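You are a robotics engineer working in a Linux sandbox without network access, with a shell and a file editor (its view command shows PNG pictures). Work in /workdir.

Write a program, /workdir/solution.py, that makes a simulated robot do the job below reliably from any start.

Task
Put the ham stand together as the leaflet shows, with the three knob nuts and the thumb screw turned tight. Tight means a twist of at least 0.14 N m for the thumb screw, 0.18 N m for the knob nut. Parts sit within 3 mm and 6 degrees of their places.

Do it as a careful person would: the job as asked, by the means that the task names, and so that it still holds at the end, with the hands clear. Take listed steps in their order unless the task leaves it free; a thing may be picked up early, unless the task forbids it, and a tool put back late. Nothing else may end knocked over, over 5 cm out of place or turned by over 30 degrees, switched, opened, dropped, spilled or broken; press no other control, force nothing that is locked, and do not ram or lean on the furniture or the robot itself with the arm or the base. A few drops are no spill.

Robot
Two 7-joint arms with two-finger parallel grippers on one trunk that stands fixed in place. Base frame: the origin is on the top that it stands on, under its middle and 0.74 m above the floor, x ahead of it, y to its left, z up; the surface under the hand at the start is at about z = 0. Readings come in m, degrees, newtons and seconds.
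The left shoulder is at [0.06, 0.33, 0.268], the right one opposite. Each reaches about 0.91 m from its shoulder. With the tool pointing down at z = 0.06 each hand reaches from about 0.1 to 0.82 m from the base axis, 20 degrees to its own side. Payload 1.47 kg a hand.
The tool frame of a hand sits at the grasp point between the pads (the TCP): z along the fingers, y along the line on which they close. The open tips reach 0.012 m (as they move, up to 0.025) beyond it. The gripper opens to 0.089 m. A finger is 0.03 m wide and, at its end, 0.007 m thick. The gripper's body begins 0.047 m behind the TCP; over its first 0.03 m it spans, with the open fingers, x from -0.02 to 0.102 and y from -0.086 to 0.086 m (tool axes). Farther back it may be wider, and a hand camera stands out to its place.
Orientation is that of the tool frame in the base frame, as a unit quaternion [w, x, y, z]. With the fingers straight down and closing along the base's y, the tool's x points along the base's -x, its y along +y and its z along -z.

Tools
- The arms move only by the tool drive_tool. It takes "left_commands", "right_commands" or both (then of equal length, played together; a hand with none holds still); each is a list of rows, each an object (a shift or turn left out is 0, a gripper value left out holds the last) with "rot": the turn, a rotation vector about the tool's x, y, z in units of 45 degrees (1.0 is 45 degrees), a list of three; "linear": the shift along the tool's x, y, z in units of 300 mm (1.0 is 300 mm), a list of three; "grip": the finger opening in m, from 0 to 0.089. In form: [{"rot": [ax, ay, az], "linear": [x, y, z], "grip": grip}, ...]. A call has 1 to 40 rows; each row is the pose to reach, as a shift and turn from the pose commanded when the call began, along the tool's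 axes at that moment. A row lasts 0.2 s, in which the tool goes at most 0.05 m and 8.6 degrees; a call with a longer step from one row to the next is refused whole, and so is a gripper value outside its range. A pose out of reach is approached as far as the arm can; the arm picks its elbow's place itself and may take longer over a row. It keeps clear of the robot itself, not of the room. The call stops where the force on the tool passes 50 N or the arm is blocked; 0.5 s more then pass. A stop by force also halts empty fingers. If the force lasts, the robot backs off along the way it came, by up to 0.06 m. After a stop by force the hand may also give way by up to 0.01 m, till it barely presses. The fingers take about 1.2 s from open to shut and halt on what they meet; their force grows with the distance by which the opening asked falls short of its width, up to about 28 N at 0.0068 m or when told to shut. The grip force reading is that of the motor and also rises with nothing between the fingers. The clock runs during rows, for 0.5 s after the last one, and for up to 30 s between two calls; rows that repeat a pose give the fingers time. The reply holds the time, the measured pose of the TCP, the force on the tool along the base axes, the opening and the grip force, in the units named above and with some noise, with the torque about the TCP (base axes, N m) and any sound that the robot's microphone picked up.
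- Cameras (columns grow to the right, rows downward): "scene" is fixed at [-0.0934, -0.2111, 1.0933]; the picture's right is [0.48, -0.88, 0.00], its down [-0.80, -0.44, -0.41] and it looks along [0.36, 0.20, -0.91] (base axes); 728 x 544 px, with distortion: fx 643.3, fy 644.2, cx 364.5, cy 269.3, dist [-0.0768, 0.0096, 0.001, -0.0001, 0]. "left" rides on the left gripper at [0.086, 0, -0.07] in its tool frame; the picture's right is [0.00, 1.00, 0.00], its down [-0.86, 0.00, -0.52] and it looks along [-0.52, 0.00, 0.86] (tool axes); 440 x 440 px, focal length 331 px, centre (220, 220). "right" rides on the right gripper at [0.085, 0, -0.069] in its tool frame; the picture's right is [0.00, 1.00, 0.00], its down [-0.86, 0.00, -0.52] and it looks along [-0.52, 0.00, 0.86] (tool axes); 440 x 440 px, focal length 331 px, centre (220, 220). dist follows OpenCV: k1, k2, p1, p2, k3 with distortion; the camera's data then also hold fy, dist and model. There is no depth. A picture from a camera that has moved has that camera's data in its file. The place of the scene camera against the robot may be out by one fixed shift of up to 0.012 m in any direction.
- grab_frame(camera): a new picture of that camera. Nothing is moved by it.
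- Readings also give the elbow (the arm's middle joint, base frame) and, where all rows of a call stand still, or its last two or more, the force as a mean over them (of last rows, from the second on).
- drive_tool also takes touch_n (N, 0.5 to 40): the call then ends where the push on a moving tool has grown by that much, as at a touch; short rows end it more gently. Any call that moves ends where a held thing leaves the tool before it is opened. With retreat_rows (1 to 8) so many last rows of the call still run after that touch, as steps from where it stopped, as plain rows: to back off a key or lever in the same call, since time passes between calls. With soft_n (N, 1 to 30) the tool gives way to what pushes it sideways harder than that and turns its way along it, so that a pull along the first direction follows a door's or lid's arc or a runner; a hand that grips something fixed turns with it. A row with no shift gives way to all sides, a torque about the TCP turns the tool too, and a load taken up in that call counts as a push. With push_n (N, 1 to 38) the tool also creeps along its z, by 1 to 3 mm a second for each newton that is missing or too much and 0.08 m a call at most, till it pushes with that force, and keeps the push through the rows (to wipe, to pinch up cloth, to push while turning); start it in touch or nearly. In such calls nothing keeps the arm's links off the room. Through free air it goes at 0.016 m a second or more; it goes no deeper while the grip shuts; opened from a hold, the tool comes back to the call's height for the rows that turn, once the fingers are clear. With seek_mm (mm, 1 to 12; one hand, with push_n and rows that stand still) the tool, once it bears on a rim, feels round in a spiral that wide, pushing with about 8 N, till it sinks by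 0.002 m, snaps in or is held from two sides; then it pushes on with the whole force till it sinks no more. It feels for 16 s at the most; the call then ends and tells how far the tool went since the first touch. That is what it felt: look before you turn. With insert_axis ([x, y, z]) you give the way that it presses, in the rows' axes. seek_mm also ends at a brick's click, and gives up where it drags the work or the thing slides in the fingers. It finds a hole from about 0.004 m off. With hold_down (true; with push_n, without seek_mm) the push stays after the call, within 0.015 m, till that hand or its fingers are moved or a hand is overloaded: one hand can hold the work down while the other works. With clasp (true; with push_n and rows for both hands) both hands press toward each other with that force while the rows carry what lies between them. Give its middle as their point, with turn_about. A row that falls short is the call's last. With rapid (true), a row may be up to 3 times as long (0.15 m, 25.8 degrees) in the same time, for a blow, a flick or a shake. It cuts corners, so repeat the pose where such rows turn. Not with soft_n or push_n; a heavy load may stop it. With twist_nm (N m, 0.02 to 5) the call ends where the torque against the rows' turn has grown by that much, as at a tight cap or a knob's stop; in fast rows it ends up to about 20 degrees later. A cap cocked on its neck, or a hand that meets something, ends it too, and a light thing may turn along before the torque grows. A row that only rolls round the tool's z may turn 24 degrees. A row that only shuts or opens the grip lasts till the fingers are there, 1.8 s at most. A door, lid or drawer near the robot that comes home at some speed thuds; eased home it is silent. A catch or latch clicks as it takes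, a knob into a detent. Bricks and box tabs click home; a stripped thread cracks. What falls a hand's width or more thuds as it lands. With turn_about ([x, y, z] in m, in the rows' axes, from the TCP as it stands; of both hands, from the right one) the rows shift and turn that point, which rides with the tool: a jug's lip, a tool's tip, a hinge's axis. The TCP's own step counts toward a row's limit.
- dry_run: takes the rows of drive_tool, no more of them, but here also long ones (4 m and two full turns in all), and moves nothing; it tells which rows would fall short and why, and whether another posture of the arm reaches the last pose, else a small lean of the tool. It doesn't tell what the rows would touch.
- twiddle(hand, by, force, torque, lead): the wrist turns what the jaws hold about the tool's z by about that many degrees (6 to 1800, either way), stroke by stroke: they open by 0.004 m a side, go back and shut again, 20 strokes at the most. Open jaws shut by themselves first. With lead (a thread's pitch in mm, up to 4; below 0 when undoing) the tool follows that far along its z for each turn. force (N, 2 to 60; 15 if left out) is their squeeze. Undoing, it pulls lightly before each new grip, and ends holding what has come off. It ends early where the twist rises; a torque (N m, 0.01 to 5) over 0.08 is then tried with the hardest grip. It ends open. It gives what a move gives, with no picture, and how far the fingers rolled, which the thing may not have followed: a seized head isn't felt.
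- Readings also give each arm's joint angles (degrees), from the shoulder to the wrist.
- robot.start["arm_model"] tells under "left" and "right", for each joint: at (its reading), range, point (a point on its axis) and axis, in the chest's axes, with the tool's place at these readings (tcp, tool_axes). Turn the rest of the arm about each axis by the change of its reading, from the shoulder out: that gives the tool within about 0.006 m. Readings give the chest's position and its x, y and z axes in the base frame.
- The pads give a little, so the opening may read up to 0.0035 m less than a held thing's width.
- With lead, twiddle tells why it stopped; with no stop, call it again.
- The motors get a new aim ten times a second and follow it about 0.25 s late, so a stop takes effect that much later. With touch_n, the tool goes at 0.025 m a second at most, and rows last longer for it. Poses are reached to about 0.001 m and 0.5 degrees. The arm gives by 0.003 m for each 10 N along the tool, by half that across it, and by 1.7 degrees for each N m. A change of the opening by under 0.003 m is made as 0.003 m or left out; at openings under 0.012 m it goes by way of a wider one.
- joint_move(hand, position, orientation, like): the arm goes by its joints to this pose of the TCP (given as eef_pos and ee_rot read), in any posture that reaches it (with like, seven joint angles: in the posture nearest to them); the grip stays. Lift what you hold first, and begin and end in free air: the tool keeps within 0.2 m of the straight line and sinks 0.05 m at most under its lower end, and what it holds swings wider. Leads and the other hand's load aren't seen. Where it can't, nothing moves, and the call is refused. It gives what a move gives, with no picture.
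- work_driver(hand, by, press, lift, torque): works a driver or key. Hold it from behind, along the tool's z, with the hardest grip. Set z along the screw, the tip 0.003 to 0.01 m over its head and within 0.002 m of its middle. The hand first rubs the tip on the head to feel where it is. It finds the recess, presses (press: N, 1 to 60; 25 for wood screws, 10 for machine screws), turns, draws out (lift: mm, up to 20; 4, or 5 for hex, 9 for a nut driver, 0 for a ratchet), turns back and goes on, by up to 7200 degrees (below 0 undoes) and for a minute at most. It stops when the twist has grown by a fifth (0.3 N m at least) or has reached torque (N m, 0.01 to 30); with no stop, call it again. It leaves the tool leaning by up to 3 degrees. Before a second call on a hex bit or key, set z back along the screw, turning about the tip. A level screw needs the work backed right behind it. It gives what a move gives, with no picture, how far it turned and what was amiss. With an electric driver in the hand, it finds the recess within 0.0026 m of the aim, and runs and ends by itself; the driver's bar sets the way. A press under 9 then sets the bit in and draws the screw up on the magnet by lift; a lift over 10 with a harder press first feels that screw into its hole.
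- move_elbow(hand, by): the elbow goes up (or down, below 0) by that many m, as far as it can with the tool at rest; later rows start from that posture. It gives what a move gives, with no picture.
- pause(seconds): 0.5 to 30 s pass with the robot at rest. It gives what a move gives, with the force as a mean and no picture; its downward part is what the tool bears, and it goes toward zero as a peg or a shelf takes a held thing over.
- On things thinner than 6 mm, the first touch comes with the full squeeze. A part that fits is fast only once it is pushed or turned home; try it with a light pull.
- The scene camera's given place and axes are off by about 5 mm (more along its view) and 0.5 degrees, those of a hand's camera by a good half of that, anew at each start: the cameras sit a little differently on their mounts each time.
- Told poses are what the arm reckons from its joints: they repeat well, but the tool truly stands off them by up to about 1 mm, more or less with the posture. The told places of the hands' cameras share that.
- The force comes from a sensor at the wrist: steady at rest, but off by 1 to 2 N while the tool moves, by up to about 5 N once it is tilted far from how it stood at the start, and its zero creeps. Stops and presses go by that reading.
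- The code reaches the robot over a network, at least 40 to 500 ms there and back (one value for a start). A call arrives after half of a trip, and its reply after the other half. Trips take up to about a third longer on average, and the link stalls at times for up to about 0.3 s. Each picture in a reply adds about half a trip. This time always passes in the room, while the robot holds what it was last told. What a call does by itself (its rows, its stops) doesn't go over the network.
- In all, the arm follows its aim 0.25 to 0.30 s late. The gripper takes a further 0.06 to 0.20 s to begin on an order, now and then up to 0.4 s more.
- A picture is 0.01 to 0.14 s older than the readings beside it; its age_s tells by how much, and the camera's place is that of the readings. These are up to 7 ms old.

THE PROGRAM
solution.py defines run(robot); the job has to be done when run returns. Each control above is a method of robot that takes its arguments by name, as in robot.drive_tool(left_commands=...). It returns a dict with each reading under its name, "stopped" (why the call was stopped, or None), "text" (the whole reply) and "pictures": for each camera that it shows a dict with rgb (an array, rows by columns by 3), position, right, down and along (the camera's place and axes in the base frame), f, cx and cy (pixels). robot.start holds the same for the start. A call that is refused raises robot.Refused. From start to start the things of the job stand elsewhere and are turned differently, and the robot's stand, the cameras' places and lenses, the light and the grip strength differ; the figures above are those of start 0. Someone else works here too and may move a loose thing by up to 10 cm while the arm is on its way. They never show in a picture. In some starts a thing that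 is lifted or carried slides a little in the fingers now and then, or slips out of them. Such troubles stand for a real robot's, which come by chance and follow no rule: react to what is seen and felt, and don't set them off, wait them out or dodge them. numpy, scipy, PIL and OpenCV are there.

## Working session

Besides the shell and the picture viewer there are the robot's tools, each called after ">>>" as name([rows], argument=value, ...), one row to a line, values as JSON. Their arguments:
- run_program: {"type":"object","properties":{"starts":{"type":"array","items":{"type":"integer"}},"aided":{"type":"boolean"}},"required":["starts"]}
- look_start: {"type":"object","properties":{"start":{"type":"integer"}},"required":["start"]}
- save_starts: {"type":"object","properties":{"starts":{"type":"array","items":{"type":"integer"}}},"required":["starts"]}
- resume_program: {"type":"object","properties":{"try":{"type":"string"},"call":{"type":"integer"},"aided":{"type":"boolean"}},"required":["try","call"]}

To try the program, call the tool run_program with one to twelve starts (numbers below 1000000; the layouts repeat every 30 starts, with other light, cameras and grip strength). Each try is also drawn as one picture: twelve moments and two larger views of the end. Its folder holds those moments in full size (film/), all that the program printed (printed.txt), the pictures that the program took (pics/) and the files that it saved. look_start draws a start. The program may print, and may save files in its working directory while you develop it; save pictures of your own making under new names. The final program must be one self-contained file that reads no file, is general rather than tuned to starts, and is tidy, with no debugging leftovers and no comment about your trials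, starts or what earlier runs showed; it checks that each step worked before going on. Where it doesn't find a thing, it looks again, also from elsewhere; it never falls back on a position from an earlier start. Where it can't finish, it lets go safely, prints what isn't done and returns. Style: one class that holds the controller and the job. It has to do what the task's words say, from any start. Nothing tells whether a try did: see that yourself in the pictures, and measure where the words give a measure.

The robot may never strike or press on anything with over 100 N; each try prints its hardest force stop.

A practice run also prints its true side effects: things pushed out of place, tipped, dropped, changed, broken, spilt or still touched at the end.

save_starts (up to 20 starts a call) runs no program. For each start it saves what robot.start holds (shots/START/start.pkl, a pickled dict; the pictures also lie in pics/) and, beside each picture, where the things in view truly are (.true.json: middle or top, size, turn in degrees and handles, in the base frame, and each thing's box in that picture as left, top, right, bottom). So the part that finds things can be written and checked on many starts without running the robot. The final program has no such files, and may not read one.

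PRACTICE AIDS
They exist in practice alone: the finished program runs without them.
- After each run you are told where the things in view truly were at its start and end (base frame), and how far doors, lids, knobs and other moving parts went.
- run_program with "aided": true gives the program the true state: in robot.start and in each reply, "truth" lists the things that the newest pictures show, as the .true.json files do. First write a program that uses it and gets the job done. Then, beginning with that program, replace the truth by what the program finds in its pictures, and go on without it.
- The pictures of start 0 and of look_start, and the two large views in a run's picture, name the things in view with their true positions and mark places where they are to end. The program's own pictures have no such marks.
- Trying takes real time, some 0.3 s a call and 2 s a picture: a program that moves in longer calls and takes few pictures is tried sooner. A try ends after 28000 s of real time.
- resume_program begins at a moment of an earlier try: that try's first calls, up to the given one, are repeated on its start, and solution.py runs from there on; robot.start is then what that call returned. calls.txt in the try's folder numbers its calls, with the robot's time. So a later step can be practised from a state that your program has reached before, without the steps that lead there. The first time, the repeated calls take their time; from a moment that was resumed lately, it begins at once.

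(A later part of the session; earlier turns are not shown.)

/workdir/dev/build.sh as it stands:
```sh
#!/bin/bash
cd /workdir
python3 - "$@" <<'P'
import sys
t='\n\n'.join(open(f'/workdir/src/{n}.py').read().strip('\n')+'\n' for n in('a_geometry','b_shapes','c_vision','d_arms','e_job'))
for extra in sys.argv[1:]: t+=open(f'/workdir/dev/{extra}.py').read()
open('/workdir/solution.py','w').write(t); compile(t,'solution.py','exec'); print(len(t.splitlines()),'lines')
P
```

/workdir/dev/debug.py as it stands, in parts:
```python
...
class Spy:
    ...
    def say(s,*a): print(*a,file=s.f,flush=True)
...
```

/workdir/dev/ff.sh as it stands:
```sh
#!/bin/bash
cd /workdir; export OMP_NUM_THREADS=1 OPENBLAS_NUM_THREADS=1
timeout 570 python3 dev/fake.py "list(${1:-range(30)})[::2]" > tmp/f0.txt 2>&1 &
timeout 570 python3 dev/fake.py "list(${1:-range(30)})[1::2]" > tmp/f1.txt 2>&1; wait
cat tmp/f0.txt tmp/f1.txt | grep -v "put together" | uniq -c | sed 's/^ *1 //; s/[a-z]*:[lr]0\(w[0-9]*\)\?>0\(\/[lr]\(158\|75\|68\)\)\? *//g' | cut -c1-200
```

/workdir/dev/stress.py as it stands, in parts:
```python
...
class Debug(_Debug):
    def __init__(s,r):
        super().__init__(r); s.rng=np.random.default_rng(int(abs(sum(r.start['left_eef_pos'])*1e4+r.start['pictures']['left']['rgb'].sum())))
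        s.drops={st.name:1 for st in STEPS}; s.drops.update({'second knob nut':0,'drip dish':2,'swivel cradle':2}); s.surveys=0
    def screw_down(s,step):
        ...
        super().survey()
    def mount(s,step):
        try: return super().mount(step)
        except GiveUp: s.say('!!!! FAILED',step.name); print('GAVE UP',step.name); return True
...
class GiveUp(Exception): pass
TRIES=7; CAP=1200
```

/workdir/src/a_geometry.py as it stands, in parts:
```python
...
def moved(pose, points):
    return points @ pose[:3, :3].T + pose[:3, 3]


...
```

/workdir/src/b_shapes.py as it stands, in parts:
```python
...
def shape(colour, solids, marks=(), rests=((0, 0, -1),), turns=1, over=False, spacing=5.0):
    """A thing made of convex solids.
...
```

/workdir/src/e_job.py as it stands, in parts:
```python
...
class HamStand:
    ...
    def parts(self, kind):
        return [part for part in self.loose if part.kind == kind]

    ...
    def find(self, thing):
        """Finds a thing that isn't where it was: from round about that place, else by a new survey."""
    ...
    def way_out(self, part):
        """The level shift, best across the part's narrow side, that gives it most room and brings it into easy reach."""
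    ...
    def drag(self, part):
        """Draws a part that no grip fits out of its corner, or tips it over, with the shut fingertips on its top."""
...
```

```bash
cd /workdir && python3 - <<'P'
s=open('dev/stress.py').read()
s=s.replace("    def mount(s,step):","""    def drag(s,part):
        st=s.way_out(part); b=moved(part.pose,part.shape.middle); s.say('-- DRAG',part.kind,np.round(b*1000).tolist(),'by',np.round(st*1000).tolist())
        super().drag(part); s.find(part); s.say('-- DRAGGED',part.kind,np.round((moved(part.pose,part.shape.middle)-b)*1000).tolist(),'of',np.round(st*1000).tolist())
    def get_ready(s,step):
        super().get_ready(step)
        if s.held or step.name in s.mounted: return
        for p in s.parts(step.kind)[:1]:
            if not p.sunk and step.name not in s.dragged and s.rng.random()<(.5 if step.kind in('hoop','arm') else .12):
                s.dragged.add(step.name); s.drag(p)
    def mount(s,step):""").replace("s.surveys=0","s.surveys=0; s.dragged=set()").replace("TRIES=7; CAP=1200","TRIES=10; CAP=1300")
open('dev/stress.py','w').write(s)
P
dev/ff.sh | tail -30; dev/build.sh debug stress; rm -rf tmp/src_v6; cp -r src tmp/src_v6
```

```text
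0 772s cpu11 
2 789s cpu9 cra:r45w4>61 
4 828s cpu11 cra:r45w4>table0 
6 960s cpu17 blo:r0>table0 dis:r0w2>table0 scr:r0>table0 boa:r0(140,0) col:l15>15 scr:r0>table0 
8 809s cpu10 scr:r48>15/r158 
10 795s cpu10 scr:r30>30/r158 
12 803s cpu11 /r60 scr:l30>30/l158 
14 785s cpu13 boa:r0(30,0) col:l15>15 scr:l15>15/l158 
16 758s cpu10 
18 917s cpu14 blo:r0>table0 dis:r0w56>table0 boa:r0(40,0) col:l15>15 /l60 scr:r15>15/l158 
20 802s cpu10 
22 751s cpu11 
24 761s cpu11 cra:r22w44>30 
26 773s cpu12 nut:r15>15/r158 scr:l15>15/l158 
28 771s cpu11 nut:r15>15/r158 scr:r15>15/r158 
1 791s cpu11 blo:r30>30 nut:l15>15/l158 cra:r15w44>15 
3 817s cpu11 cra:r15w44>15 
      3 cradle block: no grip fits the block
5 800s cpu12 boa:r0(40,0) /l60 blo:l15>15 
7 886s cpu24 col:l30>30 nut:l45>table0 nut:l0>table0 /l60 
11 815s cpu11 col:r15>15 cra:r30w4>table52 cra:r22w44>30 
13 787s cpu10 col:l15>15 /r60 
15 785s cpu13 col:l30>30 scr:l15>15/l158 
23 729s cpu12 col:r30>30 nut:l15>15/l158 cra:r15w44>15 
25 827s cpu12 blo:r0>table0 boa:r0(120,0) col:l15>15 
27 889s cpu13 blo:l0>table0 nut:l0>table0 boa:r0(80,0) col:l15>15 nut:r30>30/r158 scr:l30>30/l158 
29 823s cpu12 col:l30>30 /l60 cra:r15w44>15 scr:r30>30/r158 
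1877 lines
```

>>> run_program(starts=[150,151,152,154,155,157,158,160,161,162,174,178], aided=true)

```text
start 150: the program ran to its end; ended at 1301 s after 516 calls; force stops 0; side effects: none; picture: runs/022_start150/film.png
truly, at the start (base frame, m): ham stand board middle [0.295, 0.05, 0.029], turned -90.0 degrees; column middle [0.211, 0.318, 0.043], turned -100.0 degrees; square arm middle [0.255, 0.425, 0.067], turned -90.0 degrees; hoop middle [0.34, 0.425, 0.063], turned -90.0 degrees; cradle block middle [0.197, -0.224, 0.01], turned 17.0 degrees; swivel cradle middle [0.403, -0.447, 0.031], turned -106.0 degrees; drip dish middle [0.452, -0.202, 0.012], turned 7.0 degrees; knob nut middle [0.477, 0.035, 0.01], turned -87.0 degrees; thumb screw middle [0.446, -0.309, 0.019], turned -32.0 degrees; leaflet middle [0.632, -0.03, 0.133], turned -89.0 degrees
truly, at the end (base frame, m): ham stand board middle [0.295, 0.05, 0.029], turned -90.0 degrees; column middle [0.296, 0.185, 0.069], turned -90.0 degrees; square arm middle [0.296, 0.186, 0.094], turned -179.0 degrees; hoop middle [0.341, 0.425, 0.063], turned -91.0 degrees; cradle block middle [0.296, -0.04, 0.036], turned -91.0 degrees; swivel cradle middle [0.295, -0.085, 0.059], turned -89.0 degrees; drip dish middle [0.452, -0.202, 0.012], turned 7.0 degrees; knob nut middle [0.355, 0.185, 0.048], turned -15.0 degrees; knob nut middle [0.235, 0.185, 0.048], turned -90.0 degrees; knob nut middle [0.295, 0.01, 0.063], turned -121.0 degrees; thumb screw middle [0.446, -0.309, 0.019], turned -32.0 degrees; leaflet middle [0.632, -0.03, 0.133], turned -89.0 degrees
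column: slipped (on purpose)
first knob nut: slipped (on purpose)
cradle block: slipped (on purpose)
third knob nut: slipped (on purpose)
third knob nut: no grip fits the nut
third knob nut: the fingers did not get hold of the nut
third knob nut: the fingers did not get hold of the nut
third knob nut: the fingers did not get hold of the nut
swivel cradle: slipped (on purpose)
square arm: slipped (on purpose)
.py", line 1039, in go
    stopped = self.drive([*poses, poses[-1]], [opening])
  File "solution.py", line 1030, in drive
    self.call("drive_tool", **{self.hand + "_commands": rows}, **options)
    ~~~~~~~~~^^^^^^^^^^^^^^^^^^^^^^^^^^^^^^^^^^^^^^^^^^^^^^^^^^^^^^^^^^^^
  File "solution.py", line 1012, in call
    self.state = getattr(self.robot, control)(**arguments)
                 ~~~~~~~~~~~~~~~~~~~~~~~~~~~~^^^^^^^^^^^^^
  File "solution.py", line 1755, in g
    if o['time_s']>CAP: raise TimeoutError('time cap')
                        ^^^^^^^^^^^^^^^^^^^^^^^^^^^^^^
TimeoutError: time cap

start 151: the program ran to its end; ended at 1301 s after 518 calls; force stops 0; side effects: ham arm is still touched; picture: runs/022_start151/film.png
truly, at the start (base frame, m): ham stand board middle [0.244, -0.271, 0.029], turned -88.0 degrees; column middle [0.414, -0.018, 0.043], turned -2.0 degrees; square arm middle [0.205, 0.075, 0.067], turned -90.0 degrees; hoop middle [0.29, 0.075, 0.063], turned -90.0 degrees; cradle block middle [0.11, -0.58, 0.01], turned 23.0 degrees; swivel cradle middle [0.064, -0.767, 0.031], turned 163.0 degrees; drip dish middle [0.474, -0.638, 0.012], turned 98.0 degrees; knob nut middle [0.0, -0.092, 0.01], turned -44.0 degrees; knob nut middle [0.376, -0.168, 0.01], turned -147.0 degrees; knob nut middle [0.431, -0.379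, 0.01], turned 152.0 degrees; thumb screw middle [0.355, -0.781, 0.019], turned -99.0 degrees; leaflet middle [0.605, -0.249, 0.133], turned -90.0 degrees
truly, at the end (base frame, m): ham stand board middle [0.241, -0.264, 0.029], turned -89.0 degrees; column middle [0.239, -0.129, 0.069], turned 92.0 degrees; square arm middle [0.239, -0.129, 0.094], turned -178.0 degrees; hoop middle [0.29, 0.075, 0.063], turned -90.0 degrees; cradle block middle [0.245, -0.353, 0.036], turned -86.0 degrees; swivel cradle middle [0.248, -0.398, 0.059], turned -87.0 degrees; drip dish middle [0.474, -0.638, 0.012], turned 98.0 degrees; knob nut middle [0.178, -0.13, 0.048], turned 154.0 degrees; knob nut middle [0.243, -0.304, 0.063], turned 47.0 degrees; knob nut middle [0.298, -0.127, 0.048], turned 152.0 degrees; leaflet middle [0.605, -0.249, 0.133], turned -90.0 degrees
column: slipped (on purpose)
column: the column slipped out of the fingers
first knob nut: slipped (on purpose)
cradle block: slipped (on purpose)
third knob nut: slipped (on purpose)
third knob nut: the nut is not where it was
swivel cradle: slipped (on purpose)
swivel cradle: slipped (on purpose)
swivel cradle: the cradle is not seen in the fingers
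square arm: slipped (on purpose)
            ~~~~~~~~~~^^^^^^^^^^^^^^^^^^^^^^^^^^^^^^^^^^^^^^^^^^^^^^^^^^^^^^^^^
  File "solution.py", line 1030, in drive
    self.call("drive_tool", **{self.hand + "_commands": rows}, **options)
    ~~~~~~~~~^^^^^^^^^^^^^^^^^^^^^^^^^^^^^^^^^^^^^^^^^^^^^^^^^^^^^^^^^^^^
  File "solution.py", line 1012, in call
    self.state = getattr(self.robot, control)(**arguments)
                 ~~~~~~~~~~~~~~~~~~~~~~~~~~~~^^^^^^^^^^^^^
  File "solution.py", line 1755, in g
    if o['time_s']>CAP: raise TimeoutError('time cap')
                        ^^^^^^^^^^^^^^^^^^^^^^^^^^^^^^
TimeoutError: time cap

start 152: the program ran to its end; ended at 1301 s after 575 calls; force stops 0; side effects: none; picture: runs/022_start152/film.png
truly, at the start (base frame, m): ham stand board middle [0.287, 0.057, 0.029], turned -88.0 degrees; column middle [0.508, 0.342, 0.043], turned 90.0 degrees; square arm middle [0.255, 0.425, 0.067], turned -90.0 degrees; hoop middle [0.34, 0.425, 0.063], turned -90.0 degrees; cradle block middle [0.282, -0.214, 0.01], turned 1.0 degrees; swivel cradle middle [0.484, -0.355, 0.022], turned -25.0 degrees; drip dish middle [0.45, -0.124, 0.012], turned 154.0 degrees; knob nut middle [0.432, 0.408, 0.01], turned 38.0 degrees; knob nut middle [0.439, 0.228, 0.01], turned 121.0 degrees; knob nut middle [0.096, -0.069, 0.01], turned 51.0 degrees; thumb screw middle [0.163, -0.204, 0.019], turned -138.0 degrees; leaflet middle [0.644, -0.024, 0.133], turned -88.0 degrees
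truly, at the end (base frame, m): ham stand board middle [0.289, 0.073, 0.029], turned -89.0 degrees; column middle [0.287, 0.207, 0.069], turned 91.0 degrees; square arm middle [0.287, 0.207, 0.094], turned -179.0 degrees; hoop middle [0.375, 0.333, 0.011], turned -109.0 degrees; cradle block middle [0.29, -0.017, 0.036], turned -90.0 degrees; swivel cradle middle [0.291, -0.061, 0.059], turned 90.0 degrees; drip dish middle [0.45, -0.124, 0.012], turned 154.0 degrees; knob nut middle [0.348, 0.209, 0.048], turned -180.0 degrees; knob nut middle [0.228, 0.208, 0.048], turned 91.0 degrees; knob nut middle [0.29, 0.033, 0.063], turned 151.0 degrees; thumb screw middle [0.163, -0.204, 0.019], turned -138.0 degrees
column: the column is not where it was
column: slipped (on purpose)
first knob nut: slipped (on purpose)
second knob nut: the second knob nut did not go in
cradle block: slipped (on purpose)
third knob nut: slipped (on purpose)
swivel cradle: slipped (on purpose)
swivel cradle: slipped (on purpose)
square arm: slipped (on purpose)
hoop: slipped (on purpose)
hoop: the hoop did not go in
hoop: the hoop is not seen in the fingers
.py", line 1039, in go
    stopped = self.drive([*poses, poses[-1]], [opening])
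  File "solution.py", line 1030, in drive
    self.call("drive_tool", **{self.hand + "_commands": rows}, **options)
    ~~~~~~~~~^^^^^^^^^^^^^^^^^^^^^^^^^^^^^^^^^^^^^^^^^^^^^^^^^^^^^^^^^^^^
  File "solution.py", line 1012, in call
    self.state = getattr(self.robot, control)(**arguments)
                 ~~~~~~~~~~~~~~~~~~~~~~~~~~~~^^^^^^^^^^^^^
  File "solution.py", line 1755, in g
    if o['time_s']>CAP: raise TimeoutError('time cap')
                        ^^^^^^^^^^^^^^^^^^^^^^^^^^^^^^
TimeoutError: time cap

start 154: the program ran to its end; ended at 1304 s after 584 calls; force stops 0; side effects: none; picture: runs/022_start154/film.png
truly, at the start (base frame, m): ham stand board middle [0.295, 0.1, 0.029], turned -90.0 degrees; column middle [0.442, 0.358, 0.043], turned 105.0 degrees; square arm middle [0.255, 0.475, 0.067], turned -90.0 degrees; hoop middle [0.34, 0.475, 0.063], turned -90.0 degrees; cradle block middle [0.314, -0.167, 0.01], turned 35.0 degrees; swivel cradle middle [0.21, -0.375, 0.022], turned 106.0 degrees; drip dish middle [0.454, -0.194, 0.012], turned 7.0 degrees; knob nut middle [0.148, 0.087, 0.01], turned 70.0 degrees; knob nut middle [0.438, 0.171, 0.01], turned 88.0 degrees; knob nut middle [0.413, 0.077, 0.01], turned -92.0 degrees; thumb screw middle [0.424, -0.349, 0.019], turned 58.0 degrees; leaflet middle [0.657, 0.09, 0.133], turned -93.0 degrees
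truly, at the end (base frame, m): ham stand board middle [0.295, 0.097, 0.029], turned -90.0 degrees; column middle [0.295, 0.232, 0.069], turned 90.0 degrees; square arm middle [0.296, 0.231, 0.094], turned -90.0 degrees; hoop middle [0.296, 0.231, 0.187], turned 90.0 degrees; cradle block middle [0.297, 0.006, 0.036], turned -89.0 degrees; swivel cradle middle [0.297, -0.039, 0.059], turned 90.0 degrees; drip dish middle [0.454, -0.194, 0.012], turned 7.0 degrees; knob nut middle [0.234, 0.232, 0.048], turned 44.0 degrees; knob nut middle [0.354, 0.232, 0.048], turned 105.0 degrees; knob nut middle [0.295, 0.057, 0.056], turned 44.0 degrees; thumb screw middle [0.459, 0.112, 0.019], turned -180.0 degrees
column: slipped (on purpose)
first knob nut: slipped (on purpose)
cradle block: slipped (on purpose)
third knob nut: slipped (on purpose)
GAVE UP third knob nut
swivel cradle: slipped (on purpose)
swivel cradle: slipped (on purpose)
swivel cradle: there is no free way for the right hand
swivel cradle: there is no free way for the right hand
swivel cradle: there is no free way for the right hand
square arm: slipped (on purpose)
hoop: slipped (on purpose)
thumb screw: slipped (on purpose)
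thumb screw: there is no free way for the right hand
.py", line 1039, in go
    stopped = self.drive([*poses, poses[-1]], [opening])
  File "solution.py", line 1030, in drive
    self.call("drive_tool", **{self.hand + "_commands": rows}, **options)
    ~~~~~~~~~^^^^^^^^^^^^^^^^^^^^^^^^^^^^^^^^^^^^^^^^^^^^^^^^^^^^^^^^^^^^
  File "solution.py", line 1012, in call
    self.state = getattr(self.robot, control)(**arguments)
                 ~~~~~~~~~~~~~~~~~~~~~~~~~~~~^^^^^^^^^^^^^
  File "solution.py", line 1755, in g
    if o['time_s']>CAP: raise TimeoutError('time cap')
                        ^^^^^^^^^^^^^^^^^^^^^^^^^^^^^^
TimeoutError: time cap

start 155: the program ran to its end; ended at 1301 s after 555 calls; force stops 0; side effects: ham column was dropped, not set down; ham cradle was dropped, not set down; ham arm was dropped, not set down; picture: runs/022_start155/film.png
truly, at the start (base frame, m): ham stand board middle [0.279, 0.218, 0.029], turned -87.0 degrees; column middle [0.07, 0.584, 0.043], turned -74.0 degrees; square arm middle [0.205, 0.575, 0.067], turned -90.0 degrees; hoop middle [0.29, 0.575, 0.063], turned -90.0 degrees; cradle block middle [0.037, -0.16, 0.01], turned -106.0 degrees; swivel cradle middle [0.344, -0.237, 0.031], turned 60.0 degrees; drip dish middle [0.476, -0.149, 0.012], turned 139.0 degrees; knob nut middle [0.439, 0.054, 0.01], turned 71.0 degrees; knob nut middle [0.371, 0.446, 0.01], turned -76.0 degrees; knob nut middle [0.45, 0.219, 0.01], turned 78.0 degrees; thumb screw middle [0.099, -0.043, 0.019], turned 75.0 degrees; leaflet middle [0.615, 0.146, 0.133], turned -91.0 degrees
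truly, at the end (base frame, m): ham stand board middle [0.275, 0.188, 0.029], turned -88.0 degrees; column middle [0.271, 0.323, 0.069], turned -88.0 degrees; square arm middle [0.271, 0.323, 0.094], turned -177.0 degrees; hoop middle [0.243, 0.266, 0.039], turned 120.0 degrees; cradle block middle [0.278, 0.098, 0.036], turned -88.0 degrees; swivel cradle middle [0.28, 0.053, 0.059], turned 91.0 degrees; drip dish middle [0.476, -0.149, 0.012], turned 139.0 degrees; knob nut middle [0.291, 0.22, 0.032], turned -72.0 degrees; knob nut middle [0.332, 0.325, 0.048], turned -120.0 degrees; knob nut middle [0.212, 0.321, 0.048], turned 66.0 degrees; thumb screw middle [0.099, -0.043, 0.019], turned 75.0 degrees; leaflet middle [0.615, 0.146, 0.133], turned -91.0 degrees
column: slipped (on purpose)
first knob nut: the nut is not where it was
first knob nut: slipped (on purpose)
cradle block: no grip fits the block
cradle block: no grip fits the block
cradle block: slipped (on purpose)
cradle block: the block slipped out of the fingers
third knob nut: slipped (on purpose)
GAVE UP third knob nut
swivel cradle: the cradle slipped out of the fingers
swivel cradle: slipped (on purpose)
square arm: slipped (on purpose)
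hoop: slipped (on purpose)
GAVE UP hoop
.py", line 1039, in go
    stopped = self.drive([*poses, poses[-1]], [opening])
  File "solution.py", line 1030, in drive
    self.call("drive_tool", **{self.hand + "_commands": rows}, **options)
    ~~~~~~~~~^^^^^^^^^^^^^^^^^^^^^^^^^^^^^^^^^^^^^^^^^^^^^^^^^^^^^^^^^^^^
  File "solution.py", line 1012, in call
    self.state = getattr(self.robot, control)(**arguments)
                 ~~~~~~~~~~~~~~~~~~~~~~~~~~~~^^^^^^^^^^^^^
  File "solution.py", line 1755, in g
    if o['time_s']>CAP: raise TimeoutError('time cap')
                        ^^^^^^^^^^^^^^^^^^^^^^^^^^^^^^
TimeoutError: time cap

start 157: the program ran to its end; ended at 1300 s after 584 calls; force stops 0; side effects: none; picture: runs/022_start157/film.png
truly, at the start (base frame, m): ham stand board middle [0.284, 0.162, 0.029], turned -90.0 degrees; column middle [0.1, 0.48, 0.043], turned 25.0 degrees; square arm middle [0.255, 0.525, 0.067], turned -90.0 degrees; hoop middle [0.34, 0.525, 0.063], turned -90.0 degrees; cradle block middle [0.465, 0.037, 0.01], turned -106.0 degrees; swivel cradle middle [0.419, -0.309, 0.031], turned 103.0 degrees; drip dish middle [0.118, -0.047, 0.012], turned -26.0 degrees; knob nut middle [0.151, 0.256, 0.01], turned -11.0 degrees; knob nut middle [0.469, 0.261, 0.01], turned -179.0 degrees; knob nut middle [0.439, 0.324, 0.01], turned -90.0 degrees; thumb screw middle [0.194, -0.197, 0.019], turned -91.0 degrees; leaflet middle [0.654, 0.1, 0.133], turned -89.0 degrees
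truly, at the end (base frame, m): ham stand board middle [0.283, 0.162, 0.029], turned -90.0 degrees; column middle [0.282, 0.298, 0.069], turned -90.0 degrees; square arm middle [0.283, 0.298, 0.094], turned 90.0 degrees; hoop middle [0.283, 0.297, 0.187], turned 91.0 degrees; cradle block middle [0.283, 0.073, 0.036], turned -90.0 degrees; swivel cradle middle [0.283, 0.028, 0.059], turned 90.0 degrees; drip dish middle [0.118, -0.047, 0.012], turned -26.0 degrees; knob nut middle [0.283, 0.122, 0.063], turned 16.0 degrees; knob nut middle [0.343, 0.297, 0.048], turned 150.0 degrees; knob nut middle [0.222, 0.297, 0.041], turned 31.0 degrees; thumb screw middle [0.194, -0.197, 0.019], turned -91.0 degrees; leaflet middle [0.654, 0.1, 0.133], turned -89.0 degrees
column: slipped (on purpose)
first knob nut: slipped (on purpose)
first knob nut: the nut is not where it was
first knob nut: the first knob nut does not sit right
GAVE UP first knob nut
cradle block: slipped (on purpose)
third knob nut: slipped (on purpose)
swivel cradle: slipped (on purpose)
swivel cradle: slipped (on purpose)
square arm: slipped (on purpose)
square arm: no grip fits the arm
square arm: the fingers did not get hold of the arm
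hoop: slipped (on purpose)
.py", line 1039, in go
    stopped = self.drive([*poses, poses[-1]], [opening])
  File "solution.py", line 1030, in drive
    self.call("drive_tool", **{self.hand + "_commands": rows}, **options)
    ~~~~~~~~~^^^^^^^^^^^^^^^^^^^^^^^^^^^^^^^^^^^^^^^^^^^^^^^^^^^^^^^^^^^^
  File "solution.py", line 1012, in call
    self.state = getattr(self.robot, control)(**arguments)
                 ~~~~~~~~~~~~~~~~~~~~~~~~~~~~^^^^^^^^^^^^^
  File "solution.py", line 1755, in g
    if o['time_s']>CAP: raise TimeoutError('time cap')
                        ^^^^^^^^^^^^^^^^^^^^^^^^^^^^^^
TimeoutError: time cap

start 158: the program ran to its end; ended at 1302 s after 552 calls; force stops 0; side effects: ham screw is still touched; picture: runs/022_start158/film.png
truly, at the start (base frame, m): ham stand board middle [0.295, 0.05, 0.029], turned -90.0 degrees; column middle [0.376, 0.3, 0.043], turned -99.0 degrees; square arm middle [0.255, 0.425, 0.067], turned -90.0 degrees; hoop middle [0.34, 0.425, 0.063], turned -90.0 degrees; cradle block middle [0.126, -0.216, 0.01], turned -2.0 degrees; swivel cradle middle [0.403, -0.411, 0.031], turned 158.0 degrees; drip dish middle [0.454, -0.252, 0.012], turned 99.0 degrees; knob nut middle [0.475, 0.065, 0.01], turned -5.0 degrees; knob nut middle [0.255, 0.327, 0.01], turned -59.0 degrees; knob nut middle [0.424, -0.083, 0.01], turned -35.0 degrees; thumb screw middle [0.227, -0.384, 0.012], turned 59.0 degrees; leaflet middle [0.634, 0.157, 0.133], turned -93.0 degrees
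truly, at the end (base frame, m): ham stand board middle [0.295, 0.05, 0.029], turned -90.0 degrees; column middle [0.296, 0.184, 0.069], turned -90.0 degrees; square arm middle [0.296, 0.184, 0.094], turned 180.0 degrees; hoop middle [0.297, 0.184, 0.187], turned -90.0 degrees; cradle block middle [0.295, -0.04, 0.036], turned -90.0 degrees; swivel cradle middle [0.403, -0.248, 0.02], turned -149.0 degrees; drip dish middle [0.462, -0.192, 0.012], turned 49.0 degrees; knob nut middle [0.253, 0.188, 0.046], turned -153.0 degrees; knob nut middle [0.295, 0.01, 0.063], turned -76.0 degrees; knob nut middle [0.355, 0.185, 0.048], turned -30.0 degrees; thumb screw middle [0.098, -0.164, 0.068], turned -1.0 degrees
column: slipped (on purpose)
first knob nut: slipped (on purpose)
GAVE UP first knob nut
cradle block: slipped (on purpose)
third knob nut: slipped (on purpose)
swivel cradle: slipped (on purpose)
GAVE UP swivel cradle
square arm: slipped (on purpose)
square arm: no hand can reach the arm
hoop: slipped (on purpose)
thumb screw: slipped (on purpose)
thumb screw: the fingers did not get hold of the screw
thumb screw: the thumb screw did not go in
thumb screw: the thumb screw did not go in
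thumb screw: the thumb screw did not go in
.py", line 1039, in go
    stopped = self.drive([*poses, poses[-1]], [opening])
  File "solution.py", line 1030, in drive
    self.call("drive_tool", **{self.hand + "_commands": rows}, **options)
    ~~~~~~~~~^^^^^^^^^^^^^^^^^^^^^^^^^^^^^^^^^^^^^^^^^^^^^^^^^^^^^^^^^^^^
  File "solution.py", line 1012, in call
    self.state = getattr(self.robot, control)(**arguments)
                 ~~~~~~~~~~~~~~~~~~~~~~~~~~~~^^^^^^^^^^^^^
  File "solution.py", line 1755, in g
    if o['time_s']>CAP: raise TimeoutError('time cap')
                        ^^^^^^^^^^^^^^^^^^^^^^^^^^^^^^
TimeoutError: time cap

start 160: the program ran to its end; ended at 1308 s after 569 calls; force stops 0; side effects: ham hoop is still touched; picture: runs/022_start160/film.png
truly, at the start (base frame, m): ham stand board middle [0.29, 0.052, 0.029], turned -90.0 degrees; column middle [0.506, 0.308, 0.043], turned -121.0 degrees; square arm middle [0.255, 0.425, 0.067], turned -90.0 degrees; hoop middle [0.34, 0.425, 0.063], turned -90.0 degrees; cradle block middle [0.122, -0.17, 0.01], turned -91.0 degrees; swivel cradle middle [0.355, -0.335, 0.037], turned -90.0 degrees; drip dish middle [0.379, -0.214, 0.012], turned -2.0 degrees; knob nut middle [0.479, -0.043, 0.01], turned -61.0 degrees; knob nut middle [0.471, 0.148, 0.01], turned 75.0 degrees; knob nut middle [0.477, -0.265, 0.01], turned -66.0 degrees; thumb screw middle [0.213, -0.44, 0.019], turned -140.0 degrees; leaflet middle [0.66, -0.011, 0.133], turned -90.0 degrees
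truly, at the end (base frame, m): ham stand board middle [0.288, 0.05, 0.029], turned -90.0 degrees; column middle [0.289, 0.186, 0.069], turned -90.0 degrees; square arm middle [0.29, 0.186, 0.094], turned 180.0 degrees; hoop middle [0.289, 0.186, 0.213], turned 88.0 degrees; cradle block middle [0.289, -0.041, 0.036], turned -90.0 degrees; swivel cradle middle [0.289, -0.087, 0.059], turned 90.0 degrees; drip dish middle [0.379, -0.214, 0.012], turned -2.0 degrees; knob nut middle [0.229, 0.185, 0.048], turned -45.0 degrees; knob nut middle [0.288, 0.01, 0.063], turned 105.0 degrees; thumb screw middle [0.213, -0.44, 0.019], turned -140.0 degrees; leaflet middle [0.66, -0.011, 0.133], turned -90.0 degrees
column: the column slipped out of the fingers
column: slipped (on purpose)
first knob nut: slipped (on purpose)
cradle block: slipped (on purpose)
third knob nut: no grip fits the nut
third knob nut: slipped (on purpose)
swivel cradle: slipped (on purpose)
swivel cradle: the cradle is not where it was
swivel cradle: slipped (on purpose)
square arm: slipped (on purpose)
square arm: the arm slipped out of the fingers
hoop: slipped (on purpose)
^^^^^^^^^^^^^^^^^^^^^^^^^^^^^^^^^^^^^^^^^^^^^^^^^^^^^^^^^^^^^^^^^^^^^^^^^^^^^^^
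  File "solution.py", line 1030, in drive
    self.call("drive_tool", **{self.hand + "_commands": rows}, **options)
    ~~~~~~~~~^^^^^^^^^^^^^^^^^^^^^^^^^^^^^^^^^^^^^^^^^^^^^^^^^^^^^^^^^^^^
  File "solution.py", line 1012, in call
    self.state = getattr(self.robot, control)(**arguments)
                 ~~~~~~~~~~~~~~~~~~~~~~~~~~~~^^^^^^^^^^^^^
  File "solution.py", line 1755, in g
    if o['time_s']>CAP: raise TimeoutError('time cap')
                        ^^^^^^^^^^^^^^^^^^^^^^^^^^^^^^
TimeoutError: time cap

start 161: the program ran to its end; ended at 1301 s after 554 calls; force stops 0; side effects: none; picture: runs/022_start161/film.png
truly, at the start (base frame, m): ham stand board middle [0.213, 0.076, 0.029], turned -95.0 degrees; column middle [0.435, 0.265, 0.043], turned 137.0 degrees; square arm middle [0.255, 0.425, 0.067], turned -90.0 degrees; hoop middle [0.34, 0.425, 0.063], turned -90.0 degrees; cradle block middle [0.303, -0.195, 0.01], turned -176.0 degrees; swivel cradle middle [0.204, -0.273, 0.022], turned 136.0 degrees; drip dish middle [0.487, -0.259, 0.012], turned 167.0 degrees; knob nut middle [0.408, 0.074, 0.01], turned -108.0 degrees; knob nut middle [0.527, 0.41, 0.01], turned 13.0 degrees; knob nut middle [0.465, -0.077, 0.01], turned 71.0 degrees; thumb screw middle [0.33, -0.453, 0.019], turned 50.0 degrees; leaflet middle [0.635, 0.066, 0.133], turned -91.0 degrees
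truly, at the end (base frame, m): ham stand board middle [0.213, 0.076, 0.029], turned -95.0 degrees; column middle [0.224, 0.21, 0.069], turned 85.0 degrees; square arm middle [0.224, 0.21, 0.094], turned 172.0 degrees; hoop middle [0.223, 0.21, 0.187], turned -100.0 degrees; cradle block middle [0.204, -0.014, 0.036], turned -96.0 degrees; swivel cradle middle [0.2, -0.059, 0.059], turned -97.0 degrees; drip dish middle [0.218, 0.12, 0.032], turned -95.0 degrees; knob nut middle [0.21, 0.036, 0.063], turned 80.0 degrees; knob nut middle [0.284, 0.205, 0.048], turned -50.0 degrees; knob nut middle [0.164, 0.215, 0.048], turned 55.0 degrees; thumb screw middle [0.223, 0.21, 0.255], turned 27.0 degrees
column: slipped (on purpose)
first knob nut: slipped (on purpose)
cradle block: slipped (on purpose)
third knob nut: the right hand fell short of a pose: out of reach
third knob nut: slipped (on purpose)
third knob nut: the nut slipped out of the fingers
swivel cradle: slipped (on purpose)
swivel cradle: slipped (on purpose)
square arm: slipped (on purpose)
hoop: slipped (on purpose)
thumb screw: slipped (on purpose)
drip dish: slipped (on purpose)
drip dish: slipped (on purpose)
drip dish: there is no free way for the right hand
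drip dish: there is no free way for the right hand
w, x, y, z],
    ~~~~~~~~~^^^^^^^^^^^^^^^^^^^^^^^^^^^^^^^^^^^^^^^^^^^^^^^^^^^^^^^^^^^^^^^^^^^^^^^^^^^^^^^^^^^^^^^
              like=postures(self.arms[self.hand], pose[None])[0][0].tolist())
              ^^^^^^^^^^^^^^^^^^^^^^^^^^^^^^^^^^^^^^^^^^^^^^^^^^^^^^^^^^^^^^^
  File "solution.py", line 1012, in call
    self.state = getattr(self.robot, control)(**arguments)
                 ~~~~~~~~~~~~~~~~~~~~~~~~~~~~^^^^^^^^^^^^^
  File "solution.py", line 1755, in g
    if o['time_s']>CAP: raise TimeoutError('time cap')
                        ^^^^^^^^^^^^^^^^^^^^^^^^^^^^^^
TimeoutError: time cap

start 162: the program ran to its end; ended at 1301 s after 581 calls; force stops 0; side effects: none; picture: runs/022_start162/film.png
truly, at the start (base frame, m): ham stand board middle [0.284, 0.15, 0.029], turned -90.0 degrees; column middle [0.302, 0.44, 0.043], turned -93.0 degrees; square arm middle [0.255, 0.525, 0.067], turned -90.0 degrees; hoop middle [0.34, 0.525, 0.063], turned -90.0 degrees; cradle block middle [0.177, -0.146, 0.01], turned -9.0 degrees; swivel cradle middle [0.448, -0.241, 0.031], turned 122.0 degrees; drip dish middle [0.418, 0.14, 0.012], turned 1.0 degrees; knob nut middle [0.458, 0.243, 0.01], turned -38.0 degrees; knob nut middle [0.358, -0.119, 0.01], turned -51.0 degrees; knob nut middle [0.489, 0.092, 0.01], turned 60.0 degrees; thumb screw middle [0.04, -0.205, 0.019], turned 18.0 degrees
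truly, at the end (base frame, m): 
column: slipped (on purpose)
first knob nut: slipped (on purpose)
cradle block: slipped (on purpose)
cradle block: no hand can move the nut out of the board's way
cradle block: no hand can move the nut out of the board's way
cradle block: no hand can move the nut out of the board's way
cradle block: the fingers did not get hold of the nut
cradle block: the block slipped out of the fingers
third knob nut: slipped (on purpose)
third knob nut: no grip fits the nut
third knob nut: no grip fits the nut
third knob nut: the nut is not where it was
third knob nut: no grip fits the nut
third knob nut: the fingers did not get hold of the nut
third knob nut: the fingers did not get hold of the nut
third knob nut: the nut is not where it was
third knob nut: the fingers did not get hold of the nut
third knob nut: the fingers did not get hold of the nut
FAILED third knob nut
swivel cradle: slipped (on purpose)
swivel cradle: slipped (on purpose)
square arm: slipped (on purpose)
square arm: no hand can reach the arm
square arm: no grip fits the arm
square arm: no grip fits the arm
square arm: no grip fits the arm
square arm: no hand can reach the arm
square arm: no hand can reach the arm
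square arm: no hand can reach the arm
square arm: no hand can reach the arm
square arm: no hand can reach the arm
FAILED square arm
drip dish: slipped (on purpose)
drip dish: slipped (on purpose)
.py", line 1039, in go
    stopped = self.drive([*poses, poses[-1]], [opening])
  File "solution.py", line 1030, in drive
    self.call("drive_tool", **{self.hand + "_commands": rows}, **options)
    ~~~~~~~~~^^^^^^^^^^^^^^^^^^^^^^^^^^^^^^^^^^^^^^^^^^^^^^^^^^^^^^^^^^^^
  File "solution.py", line 1012, in call
    self.state = getattr(self.robot, control)(**arguments)
                 ~~~~~~~~~~~~~~~~~~~~~~~~~~~~^^^^^^^^^^^^^
  File "solution.py", line 1755, in g
    if o['time_s']>CAP: raise TimeoutError('time cap')
                        ^^^^^^^^^^^^^^^^^^^^^^^^^^^^^^
TimeoutError: time cap

start 174: the program ran to its end; ended at 1302 s after 571 calls; force stops 0; side effects: ham hoop is still touched; picture: runs/022_start174/film.png
truly, at the start (base frame, m): ham stand board middle [0.295, 0.05, 0.029], turned -90.0 degrees; column middle [0.257, 0.331, 0.043], turned -119.0 degrees; square arm middle [0.255, 0.425, 0.067], turned -90.0 degrees; hoop middle [0.34, 0.425, 0.063], turned -90.0 degrees; cradle block middle [0.236, -0.23, 0.01], turned 172.0 degrees; drip dish middle [0.498, -0.274, 0.012], turned 115.0 degrees; knob nut middle [0.289, 0.494, 0.01], turned -45.0 degrees; knob nut middle [0.447, 0.207, 0.01], turned -52.0 degrees; knob nut middle [0.147, 0.005, 0.01], turned 147.0 degrees; thumb screw middle [0.435, -0.158, 0.019], turned -104.0 degrees; leaflet middle [0.639, 0.029, 0.133], turned -93.0 degrees
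truly, at the end (base frame, m): ham stand board middle [0.295, 0.051, 0.029], turned -90.0 degrees; column middle [0.296, 0.185, 0.069], turned -90.0 degrees; square arm middle [0.296, 0.186, 0.094], turned 0.0 degrees; hoop middle [0.296, 0.186, 0.263], turned -90.0 degrees; cradle block middle [0.296, -0.039, 0.036], turned -89.0 degrees; swivel cradle middle [0.297, -0.084, 0.059], turned 95.0 degrees; drip dish middle [0.498, -0.274, 0.012], turned 115.0 degrees; knob nut middle [0.355, 0.186, 0.048], turned -150.0 degrees; knob nut middle [0.295, 0.011, 0.063], turned -165.0 degrees; knob nut middle [0.235, 0.186, 0.048], turned 105.0 degrees; leaflet middle [0.639, 0.029, 0.133], turned -93.0 degrees
column: slipped (on purpose)
first knob nut: slipped (on purpose)
cradle block: slipped (on purpose)
third knob nut: slipped (on purpose)
third knob nut: no grip fits the nut
third knob nut: no grip fits the nut
third knob nut: no grip fits the nut
third knob nut: the nut is not where it was
third knob nut: the third knob nut does not sit right
third knob nut: the third knob nut does not sit right
swivel cradle: slipped (on purpose)
swivel cradle: slipped (on purpose)
square arm: the arm slipped out of the fingers
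square arm: no grip fits the arm
square arm: no grip fits the arm
square arm: the arm slipped out of the fingers
square arm: slipped (on purpose)
.py", line 1039, in go
    stopped = self.drive([*poses, poses[-1]], [opening])
  File "solution.py", line 1030, in drive
    self.call("drive_tool", **{self.hand + "_commands": rows}, **options)
    ~~~~~~~~~^^^^^^^^^^^^^^^^^^^^^^^^^^^^^^^^^^^^^^^^^^^^^^^^^^^^^^^^^^^^
  File "solution.py", line 1012, in call
    self.state = getattr(self.robot, control)(**arguments)
                 ~~~~~~~~~~~~~~~~~~~~~~~~~~~~^^^^^^^^^^^^^
  File "solution.py", line 1755, in g
    if o['time_s']>CAP: raise TimeoutError('time cap')
                        ^^^^^^^^^^^^^^^^^^^^^^^^^^^^^^
TimeoutError: time cap

start 178: the program ran to its end; ended at 11 s after 5 calls; force stops 0; side effects: none; picture: runs/022_start178/film.png
truly, at the start (base frame, m): ham stand board middle [0.416, 0.049, 0.029], turned 89.0 degrees; column middle [0.613, -0.209, 0.043], turned -146.0 degrees; square arm middle [0.445, -0.325, 0.067], turned 90.0 degrees; hoop middle [0.36, -0.325, 0.063], turned 90.0 degrees; cradle block middle [0.617, 0.281, 0.01], turned 47.0 degrees; swivel cradle middle [0.486, 0.54, 0.031], turned 64.0 degrees; drip dish middle [0.42, 0.322, 0.012], turned -128.0 degrees; knob nut middle [0.414, -0.208, 0.01], turned -126.0 degrees; knob nut middle [0.176, 0.301, 0.01], turned 40.0 degrees; knob nut middle [0.557, -0.05, 0.01], turned 81.0 degrees; thumb screw middle [0.225, 0.387, 0.019], turned 34.0 degrees; leaflet middle [0.184, -0.023, 0.133], turned 91.0 degrees
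truly, at the end (base frame, m): ham stand board middle [0.416, 0.049, 0.029], turned 89.0 degrees; column middle [0.613, -0.209, 0.043], turned -146.0 degrees; square arm middle [0.445, -0.325, 0.067], turned 90.0 degrees; hoop middle [0.36, -0.325, 0.063], turned 90.0 degrees; cradle block middle [0.617, 0.281, 0.01], turned 47.0 degrees; swivel cradle middle [0.486, 0.54, 0.031], turned 64.0 degrees; drip dish middle [0.42, 0.322, 0.012], turned -128.0 degrees; knob nut middle [0.414, -0.208, 0.01], turned -126.0 degrees; knob nut middle [0.176, 0.301, 0.01], turned 40.0 degrees; knob nut middle [0.557, -0.05, 0.01], turned 81.0 degrees; thumb screw middle [0.225, 0.387, 0.019], turned 34.0 degrees; leaflet middle [0.202, -0.03, 0.133], turned 95.0 degrees
the right hand fell short of a pose: stopped in row 5 (right hand): the arm was blocked; the commanded pose is now the measured one
Not done: column, first knob nut, second knob nut, cradle block, third knob nut, swivel cradle, square arm, hoop, thumb screw, drip dish
```

```bash
cd /workdir; cat runs/022_start178/dbg.txt | cut -c1-330; head -20 runs/022_start178/calls.txt; grep -h "DRAG" runs/022_*/dbg.txt
```

```text
1 4s joint  r 0  [319.3, -589.8, 451.3] y-45.2 F [-0.1, 0.0, 0.2] T [0.01, -0.01, 0.01] w 0.0888 0.1 j [-36, -1, 120]  
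2 7s drive travel<park r 12  [40.2, -791.3, 427.7] y-92.4 F [0.3, 0.0, 0.2] T [0.02, 0.05, -0.01] w 0.0888 0.0 j [-12, -26, 99]  
3 8s joint travel<park r 0  [39.8, -791.2, 426.6] y-92.4 F [0.0, -0.1, 0.1] T [0.01, 0.0, 0.0] w 0.0888 0.0 j [-10, -2, 99]  
4 10s drive travel<park r 12  [-81.4, -799.0, 408.0] y-106.9 F [0.0, 0.1, 0.1] T [-0.02, 0.0, 0.0] w 0.0888 0.0 j [-3, -11, 93] stopped in row 5 (right hand): the arm was blocked {'the right forearm leant on something, up to 25 N': '', 'stops so far': 1}
5 11s drive travel<park r 4  [39.9, -790.7, 427.4] y-92.3 F [0.1, 0.1, -0.2] T [-0.01, 0.0, 0.0] w 0.0888 0.0 j [-11, -5, 99]  {'the right forearm leant on something, up to 5 N': '', 'stops so far': 1}
END 11.0 wall 35
1 3.5 s joint_move
2 6.7 s drive_tool
3 8.0 s joint_move
4 9.6 s drive_tool
5 11.0 s drive_tool
-- DRAG nut [520.0, 321.0, 15.0] by [-0.0, -70.0, 0.0]
-- DRAGGED nut [1.0, -24.0, -0.0] of [-0.0, -70.0, 0.0]
-- DRAG arm [284.0, 544.0, 11.0] by [-49.0, 49.0, 0.0]
-- DRAGGED arm [-46.0, 47.0, -0.0] of [-49.0, 49.0, 0.0]
-- DRAG column [226.0, -102.0, 75.0] by [0.0, 70.0, 0.0]
-- DRAGGED column [-2.0, 65.0, -43.0] of [0.0, 70.0, 0.0]
-- DRAG nut [497.0, -152.0, 13.0] by [-49.0, 49.0, 0.0]
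-- DRAGGED nut [-25.0, 23.0, -4.0] of [-49.0, 49.0, 0.0]
-- DRAG cradle [272.0, -512.0, 30.0] by [-27.0, -65.0, 0.0]
-- DRAGGED cradle [-24.0, -60.0, 0.0] of [-27.0, -65.0, 0.0]
-- DRAG nut [95.0, -70.0, 10.0] by [27.0, -65.0, 0.0]
-- DRAGGED nut [26.0, -63.0, 0.0] of [27.0, -65.0, 0.0]
-- DRAG hoop [332.0, 359.0, 11.0] by [65.0, -27.0, 0.0]
-- DRAGGED hoop [43.0, -34.0, -0.0] of [65.0, -27.0, 0.0]
-- DRAG block [313.0, -167.0, 10.0] by [-70.0, 0.0, 0.0]
-- DRAGGED block [-65.0, -0.0, 0.0] of [-70.0, 0.0, 0.0]
-- DRAG arm [226.0, 587.0, 11.0] by [65.0, 27.0, 0.0]
-- DRAGGED arm [64.0, 28.0, -0.0] of [65.0, 27.0, 0.0]
-- DRAG screw [172.0, 292.0, 19.0] by [-27.0, -65.0, 0.0]
-- DRAGGED screw [-2.0, 2.0, 0.0] of [-27.0, -65.0, 0.0]
-- DRAG column [57.0, 586.0, 42.0] by [0.0, 70.0, 0.0]
-- DRAGGED column [3.0, 39.0, 0.0] of [0.0, 70.0, 0.0]
-- DRAG block [490.0, 530.0, 10.0] by [27.0, -65.0, 0.0]
-- DRAGGED block [26.0, -52.0, 0.0] of [27.0, -65.0, 0.0]
-- DRAG cradle [347.0, -18.0, 22.0] by [-27.0, -65.0, 0.0]
-- DRAGGED cradle [-25.0, -60.0, 0.0] of [-27.0, -65.0, 0.0]
-- DRAG arm [430.0, 680.0, 62.0] by [-0.0, -70.0, 0.0]
-- DRAGGED arm [-19.0, -72.0, -51.0] of [-0.0, -70.0, 0.0]
-- DRAG arm [461.0, 112.0, 11.0] by [-0.0, -70.0, 0.0]
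-- DRAGGED arm [2.0, -66.0, 0.0] of [-0.0, -70.0, 0.0]
-- DRAG nut [475.0, 65.0, 10.0] by [0.0, 70.0, 0.0]
-- DRAGGED nut [-0.0, 68.0, 0.0] of [0.0, 70.0, 0.0]
-- DRAG arm [195.0, 409.0, 11.0] by [-27.0, -65.0, 0.0]
-- DRAG hoop [329.0, 222.0, 83.0] by [0.0, 70.0, 0.0]
-- DRAGGED hoop [0.0, 61.0, -59.0] of [0.0, 70.0, 0.0]
-- DRAG nut [470.0, 148.0, 10.0] by [-0.0, -70.0, 0.0]
-- DRAGGED nut [-0.0, -69.0, 0.0] of [-0.0, -70.0, 0.0]
-- DRAG arm [490.0, 320.0, 11.0] by [65.0, -27.0, 0.0]
-- DRAGGED arm [61.0, -28.0, 0.0] of [65.0, -27.0, 0.0]
-- DRAG hoop [393.0, 95.0, 38.0] by [65.0, -27.0, 0.0]
-- DRAGGED hoop [52.0, -26.0, -27.0] of [65.0, -27.0, 0.0]
-- DRAG column [435.0, 265.0, 42.0] by [49.0, -49.0, 0.0]
-- DRAGGED column [-1.0, 1.0, 0.0] of [49.0, -49.0, 0.0]
-- DRAG dish [241.0, 92.0, 38.0] by [-65.0, 27.0, 0.0]
-- DRAGGED dish [-35.0, 12.0, 0.0] of [-65.0, 27.0, 0.0]
-- DRAG nut [338.0, 73.0, 29.0] by [65.0, -27.0, 0.0]
-- DRAGGED nut [92.0, 118.0, -18.0] of [65.0, -27.0, 0.0]
-- DRAG arm [204.0, 400.0, 11.0] by [-49.0, 49.0, 0.0]
-- DRAG arm [204.0, 400.0, 11.0] by [-49.0, 49.0, 0.0]
-- DRAG arm [204.0, 400.0, 11.0] by [-49.0, 49.0, 0.0]
-- DRAG arm [204.0, 400.0, 11.0] by [-49.0, 49.0, 0.0]
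-- DRAG arm [204.0, 400.0, 11.0] by [-49.0, 49.0, 0.0]
-- DRAG arm [204.0, 400.0, 11.0] by [-49.0, 49.0, 0.0]
-- DRAG column [304.0, 349.0, 20.0] by [65.0, -27.0, 0.0]
-- DRAGGED column [61.0, -24.0, 0.0] of [65.0, -27.0, 0.0]
-- DRAG nut [279.0, 88.0, 16.0] by [-65.0, 27.0, 0.0]
-- DRAGGED nut [-25.0, 20.0, 6.0] of [-65.0, 27.0, 0.0]
-- DRAG cradle [344.0, -416.0, 22.0] by [27.0, -65.0, 0.0]
-- DRAGGED cradle [29.0, -63.0, -0.0] of [27.0, -65.0, 0.0]
-- DRAG arm [277.0, 417.0, 83.0] by [27.0, 65.0, 0.0]
-- DRAGGED arm [42.0, 62.0, -72.0] of [27.0, 65.0, 0.0]
```

View /workdir/runs/022_start178/film.png

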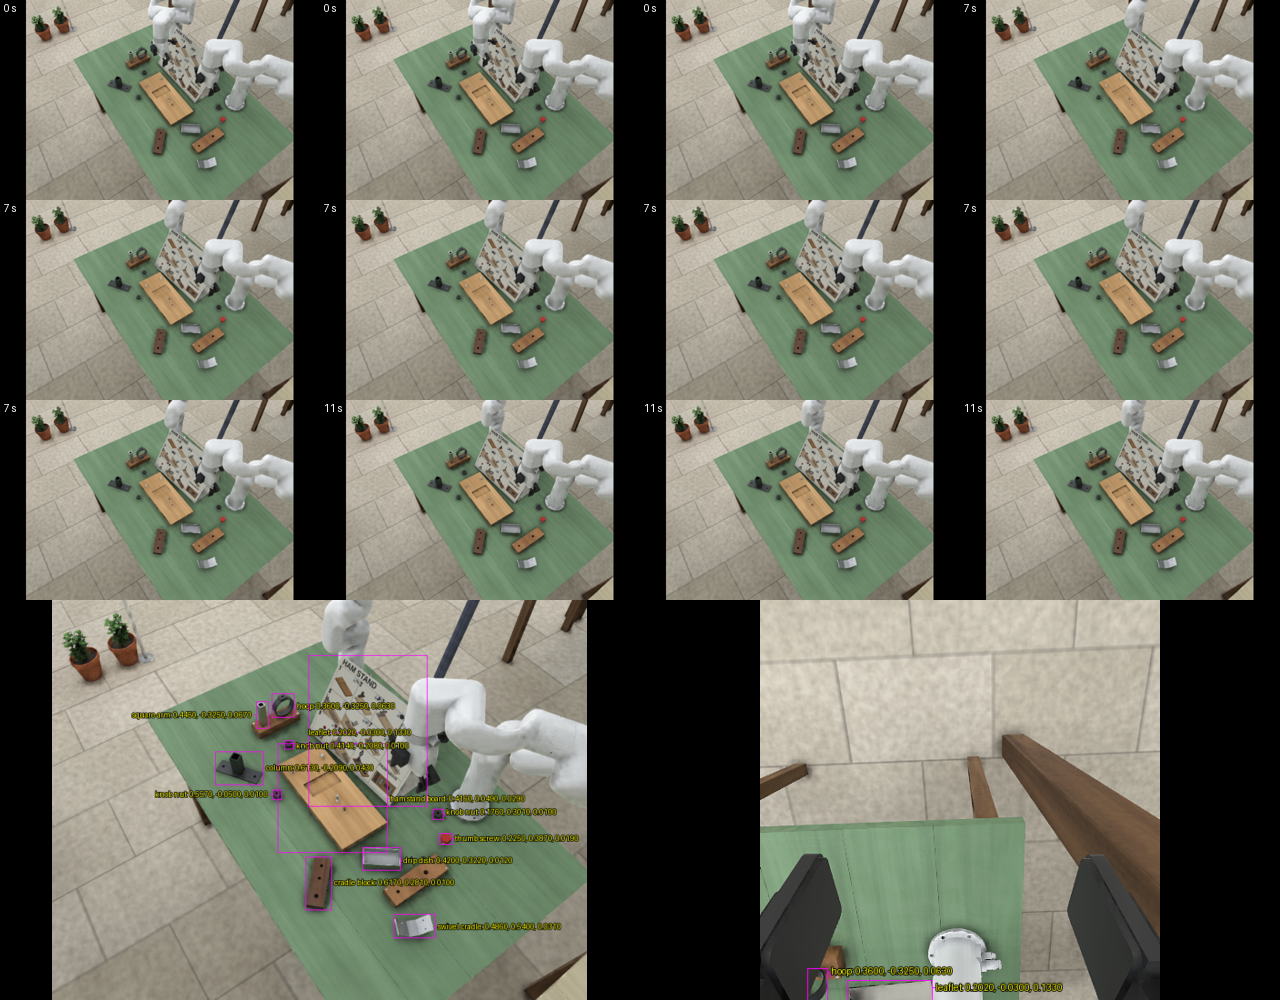

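```bash
cd /workdir && ls runs/022_start178/film runs/022_start178/pics; python3 - <<'P'
import cv2,glob,numpy as np
f=sorted(glob.glob('runs/022_start178/film/*'))
ims=[cv2.imread(f[k]) for k in (0,4,len(f)-3)]; print([i.shape for i in ims],f)
cv2.imwrite('tmp/a.png',np.hstack([cv2.resize(i[:420,200:728],None,fx=1,fy=1) for i in ims if i.shape[1]>=728]))
P
```

```text
runs/022_start178/film:
00_0s.png
01_0s.png
02_0s.png
03_7s.png
04_7s.png
05_7s.png
06_7s.png
07_7s.png
08_7s.png
09_11s.png
10_11s.png
11_11s.png

runs/022_start178/pics:
000_left.json
000_left.png
000_right.json
000_right.png
000_scene.json
000_scene.png
[(400, 640, 3), (400, 640, 3), (400, 640, 3)] ['runs/022_start178/film/00_0s.png', 'runs/022_start178/film/01_0s.png', 'runs/022_start178/film/02_0s.png', 'runs/022_start178/film/03_7s.png', 'runs/022_start178/film/04_7s.png', 'runs/022_start178/film/05_7s.png', 'runs/022_start178/film/06_7s.png', 'runs/022_start178/film/07_7s.png', 'runs/022_start178/film/08_7s.png', 'runs/022_start178/film/09_11s.png', 'runs/022_start178/film/10_11s.png', 'runs/022_start178/film/11_11s.png']Traceback (most recent call last):
  File "<stdin>", line 4, in <module>
    return _nx.concatenate(arrs, 1, dtype=dtype, casting=casting)
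           ~~~~~~~~~~~~~~~^^^^^^^^^^^^^^^^^^^^^^^^^^^^^^^^^^^^^^^
ValueError: need at least one array to concatenate
```

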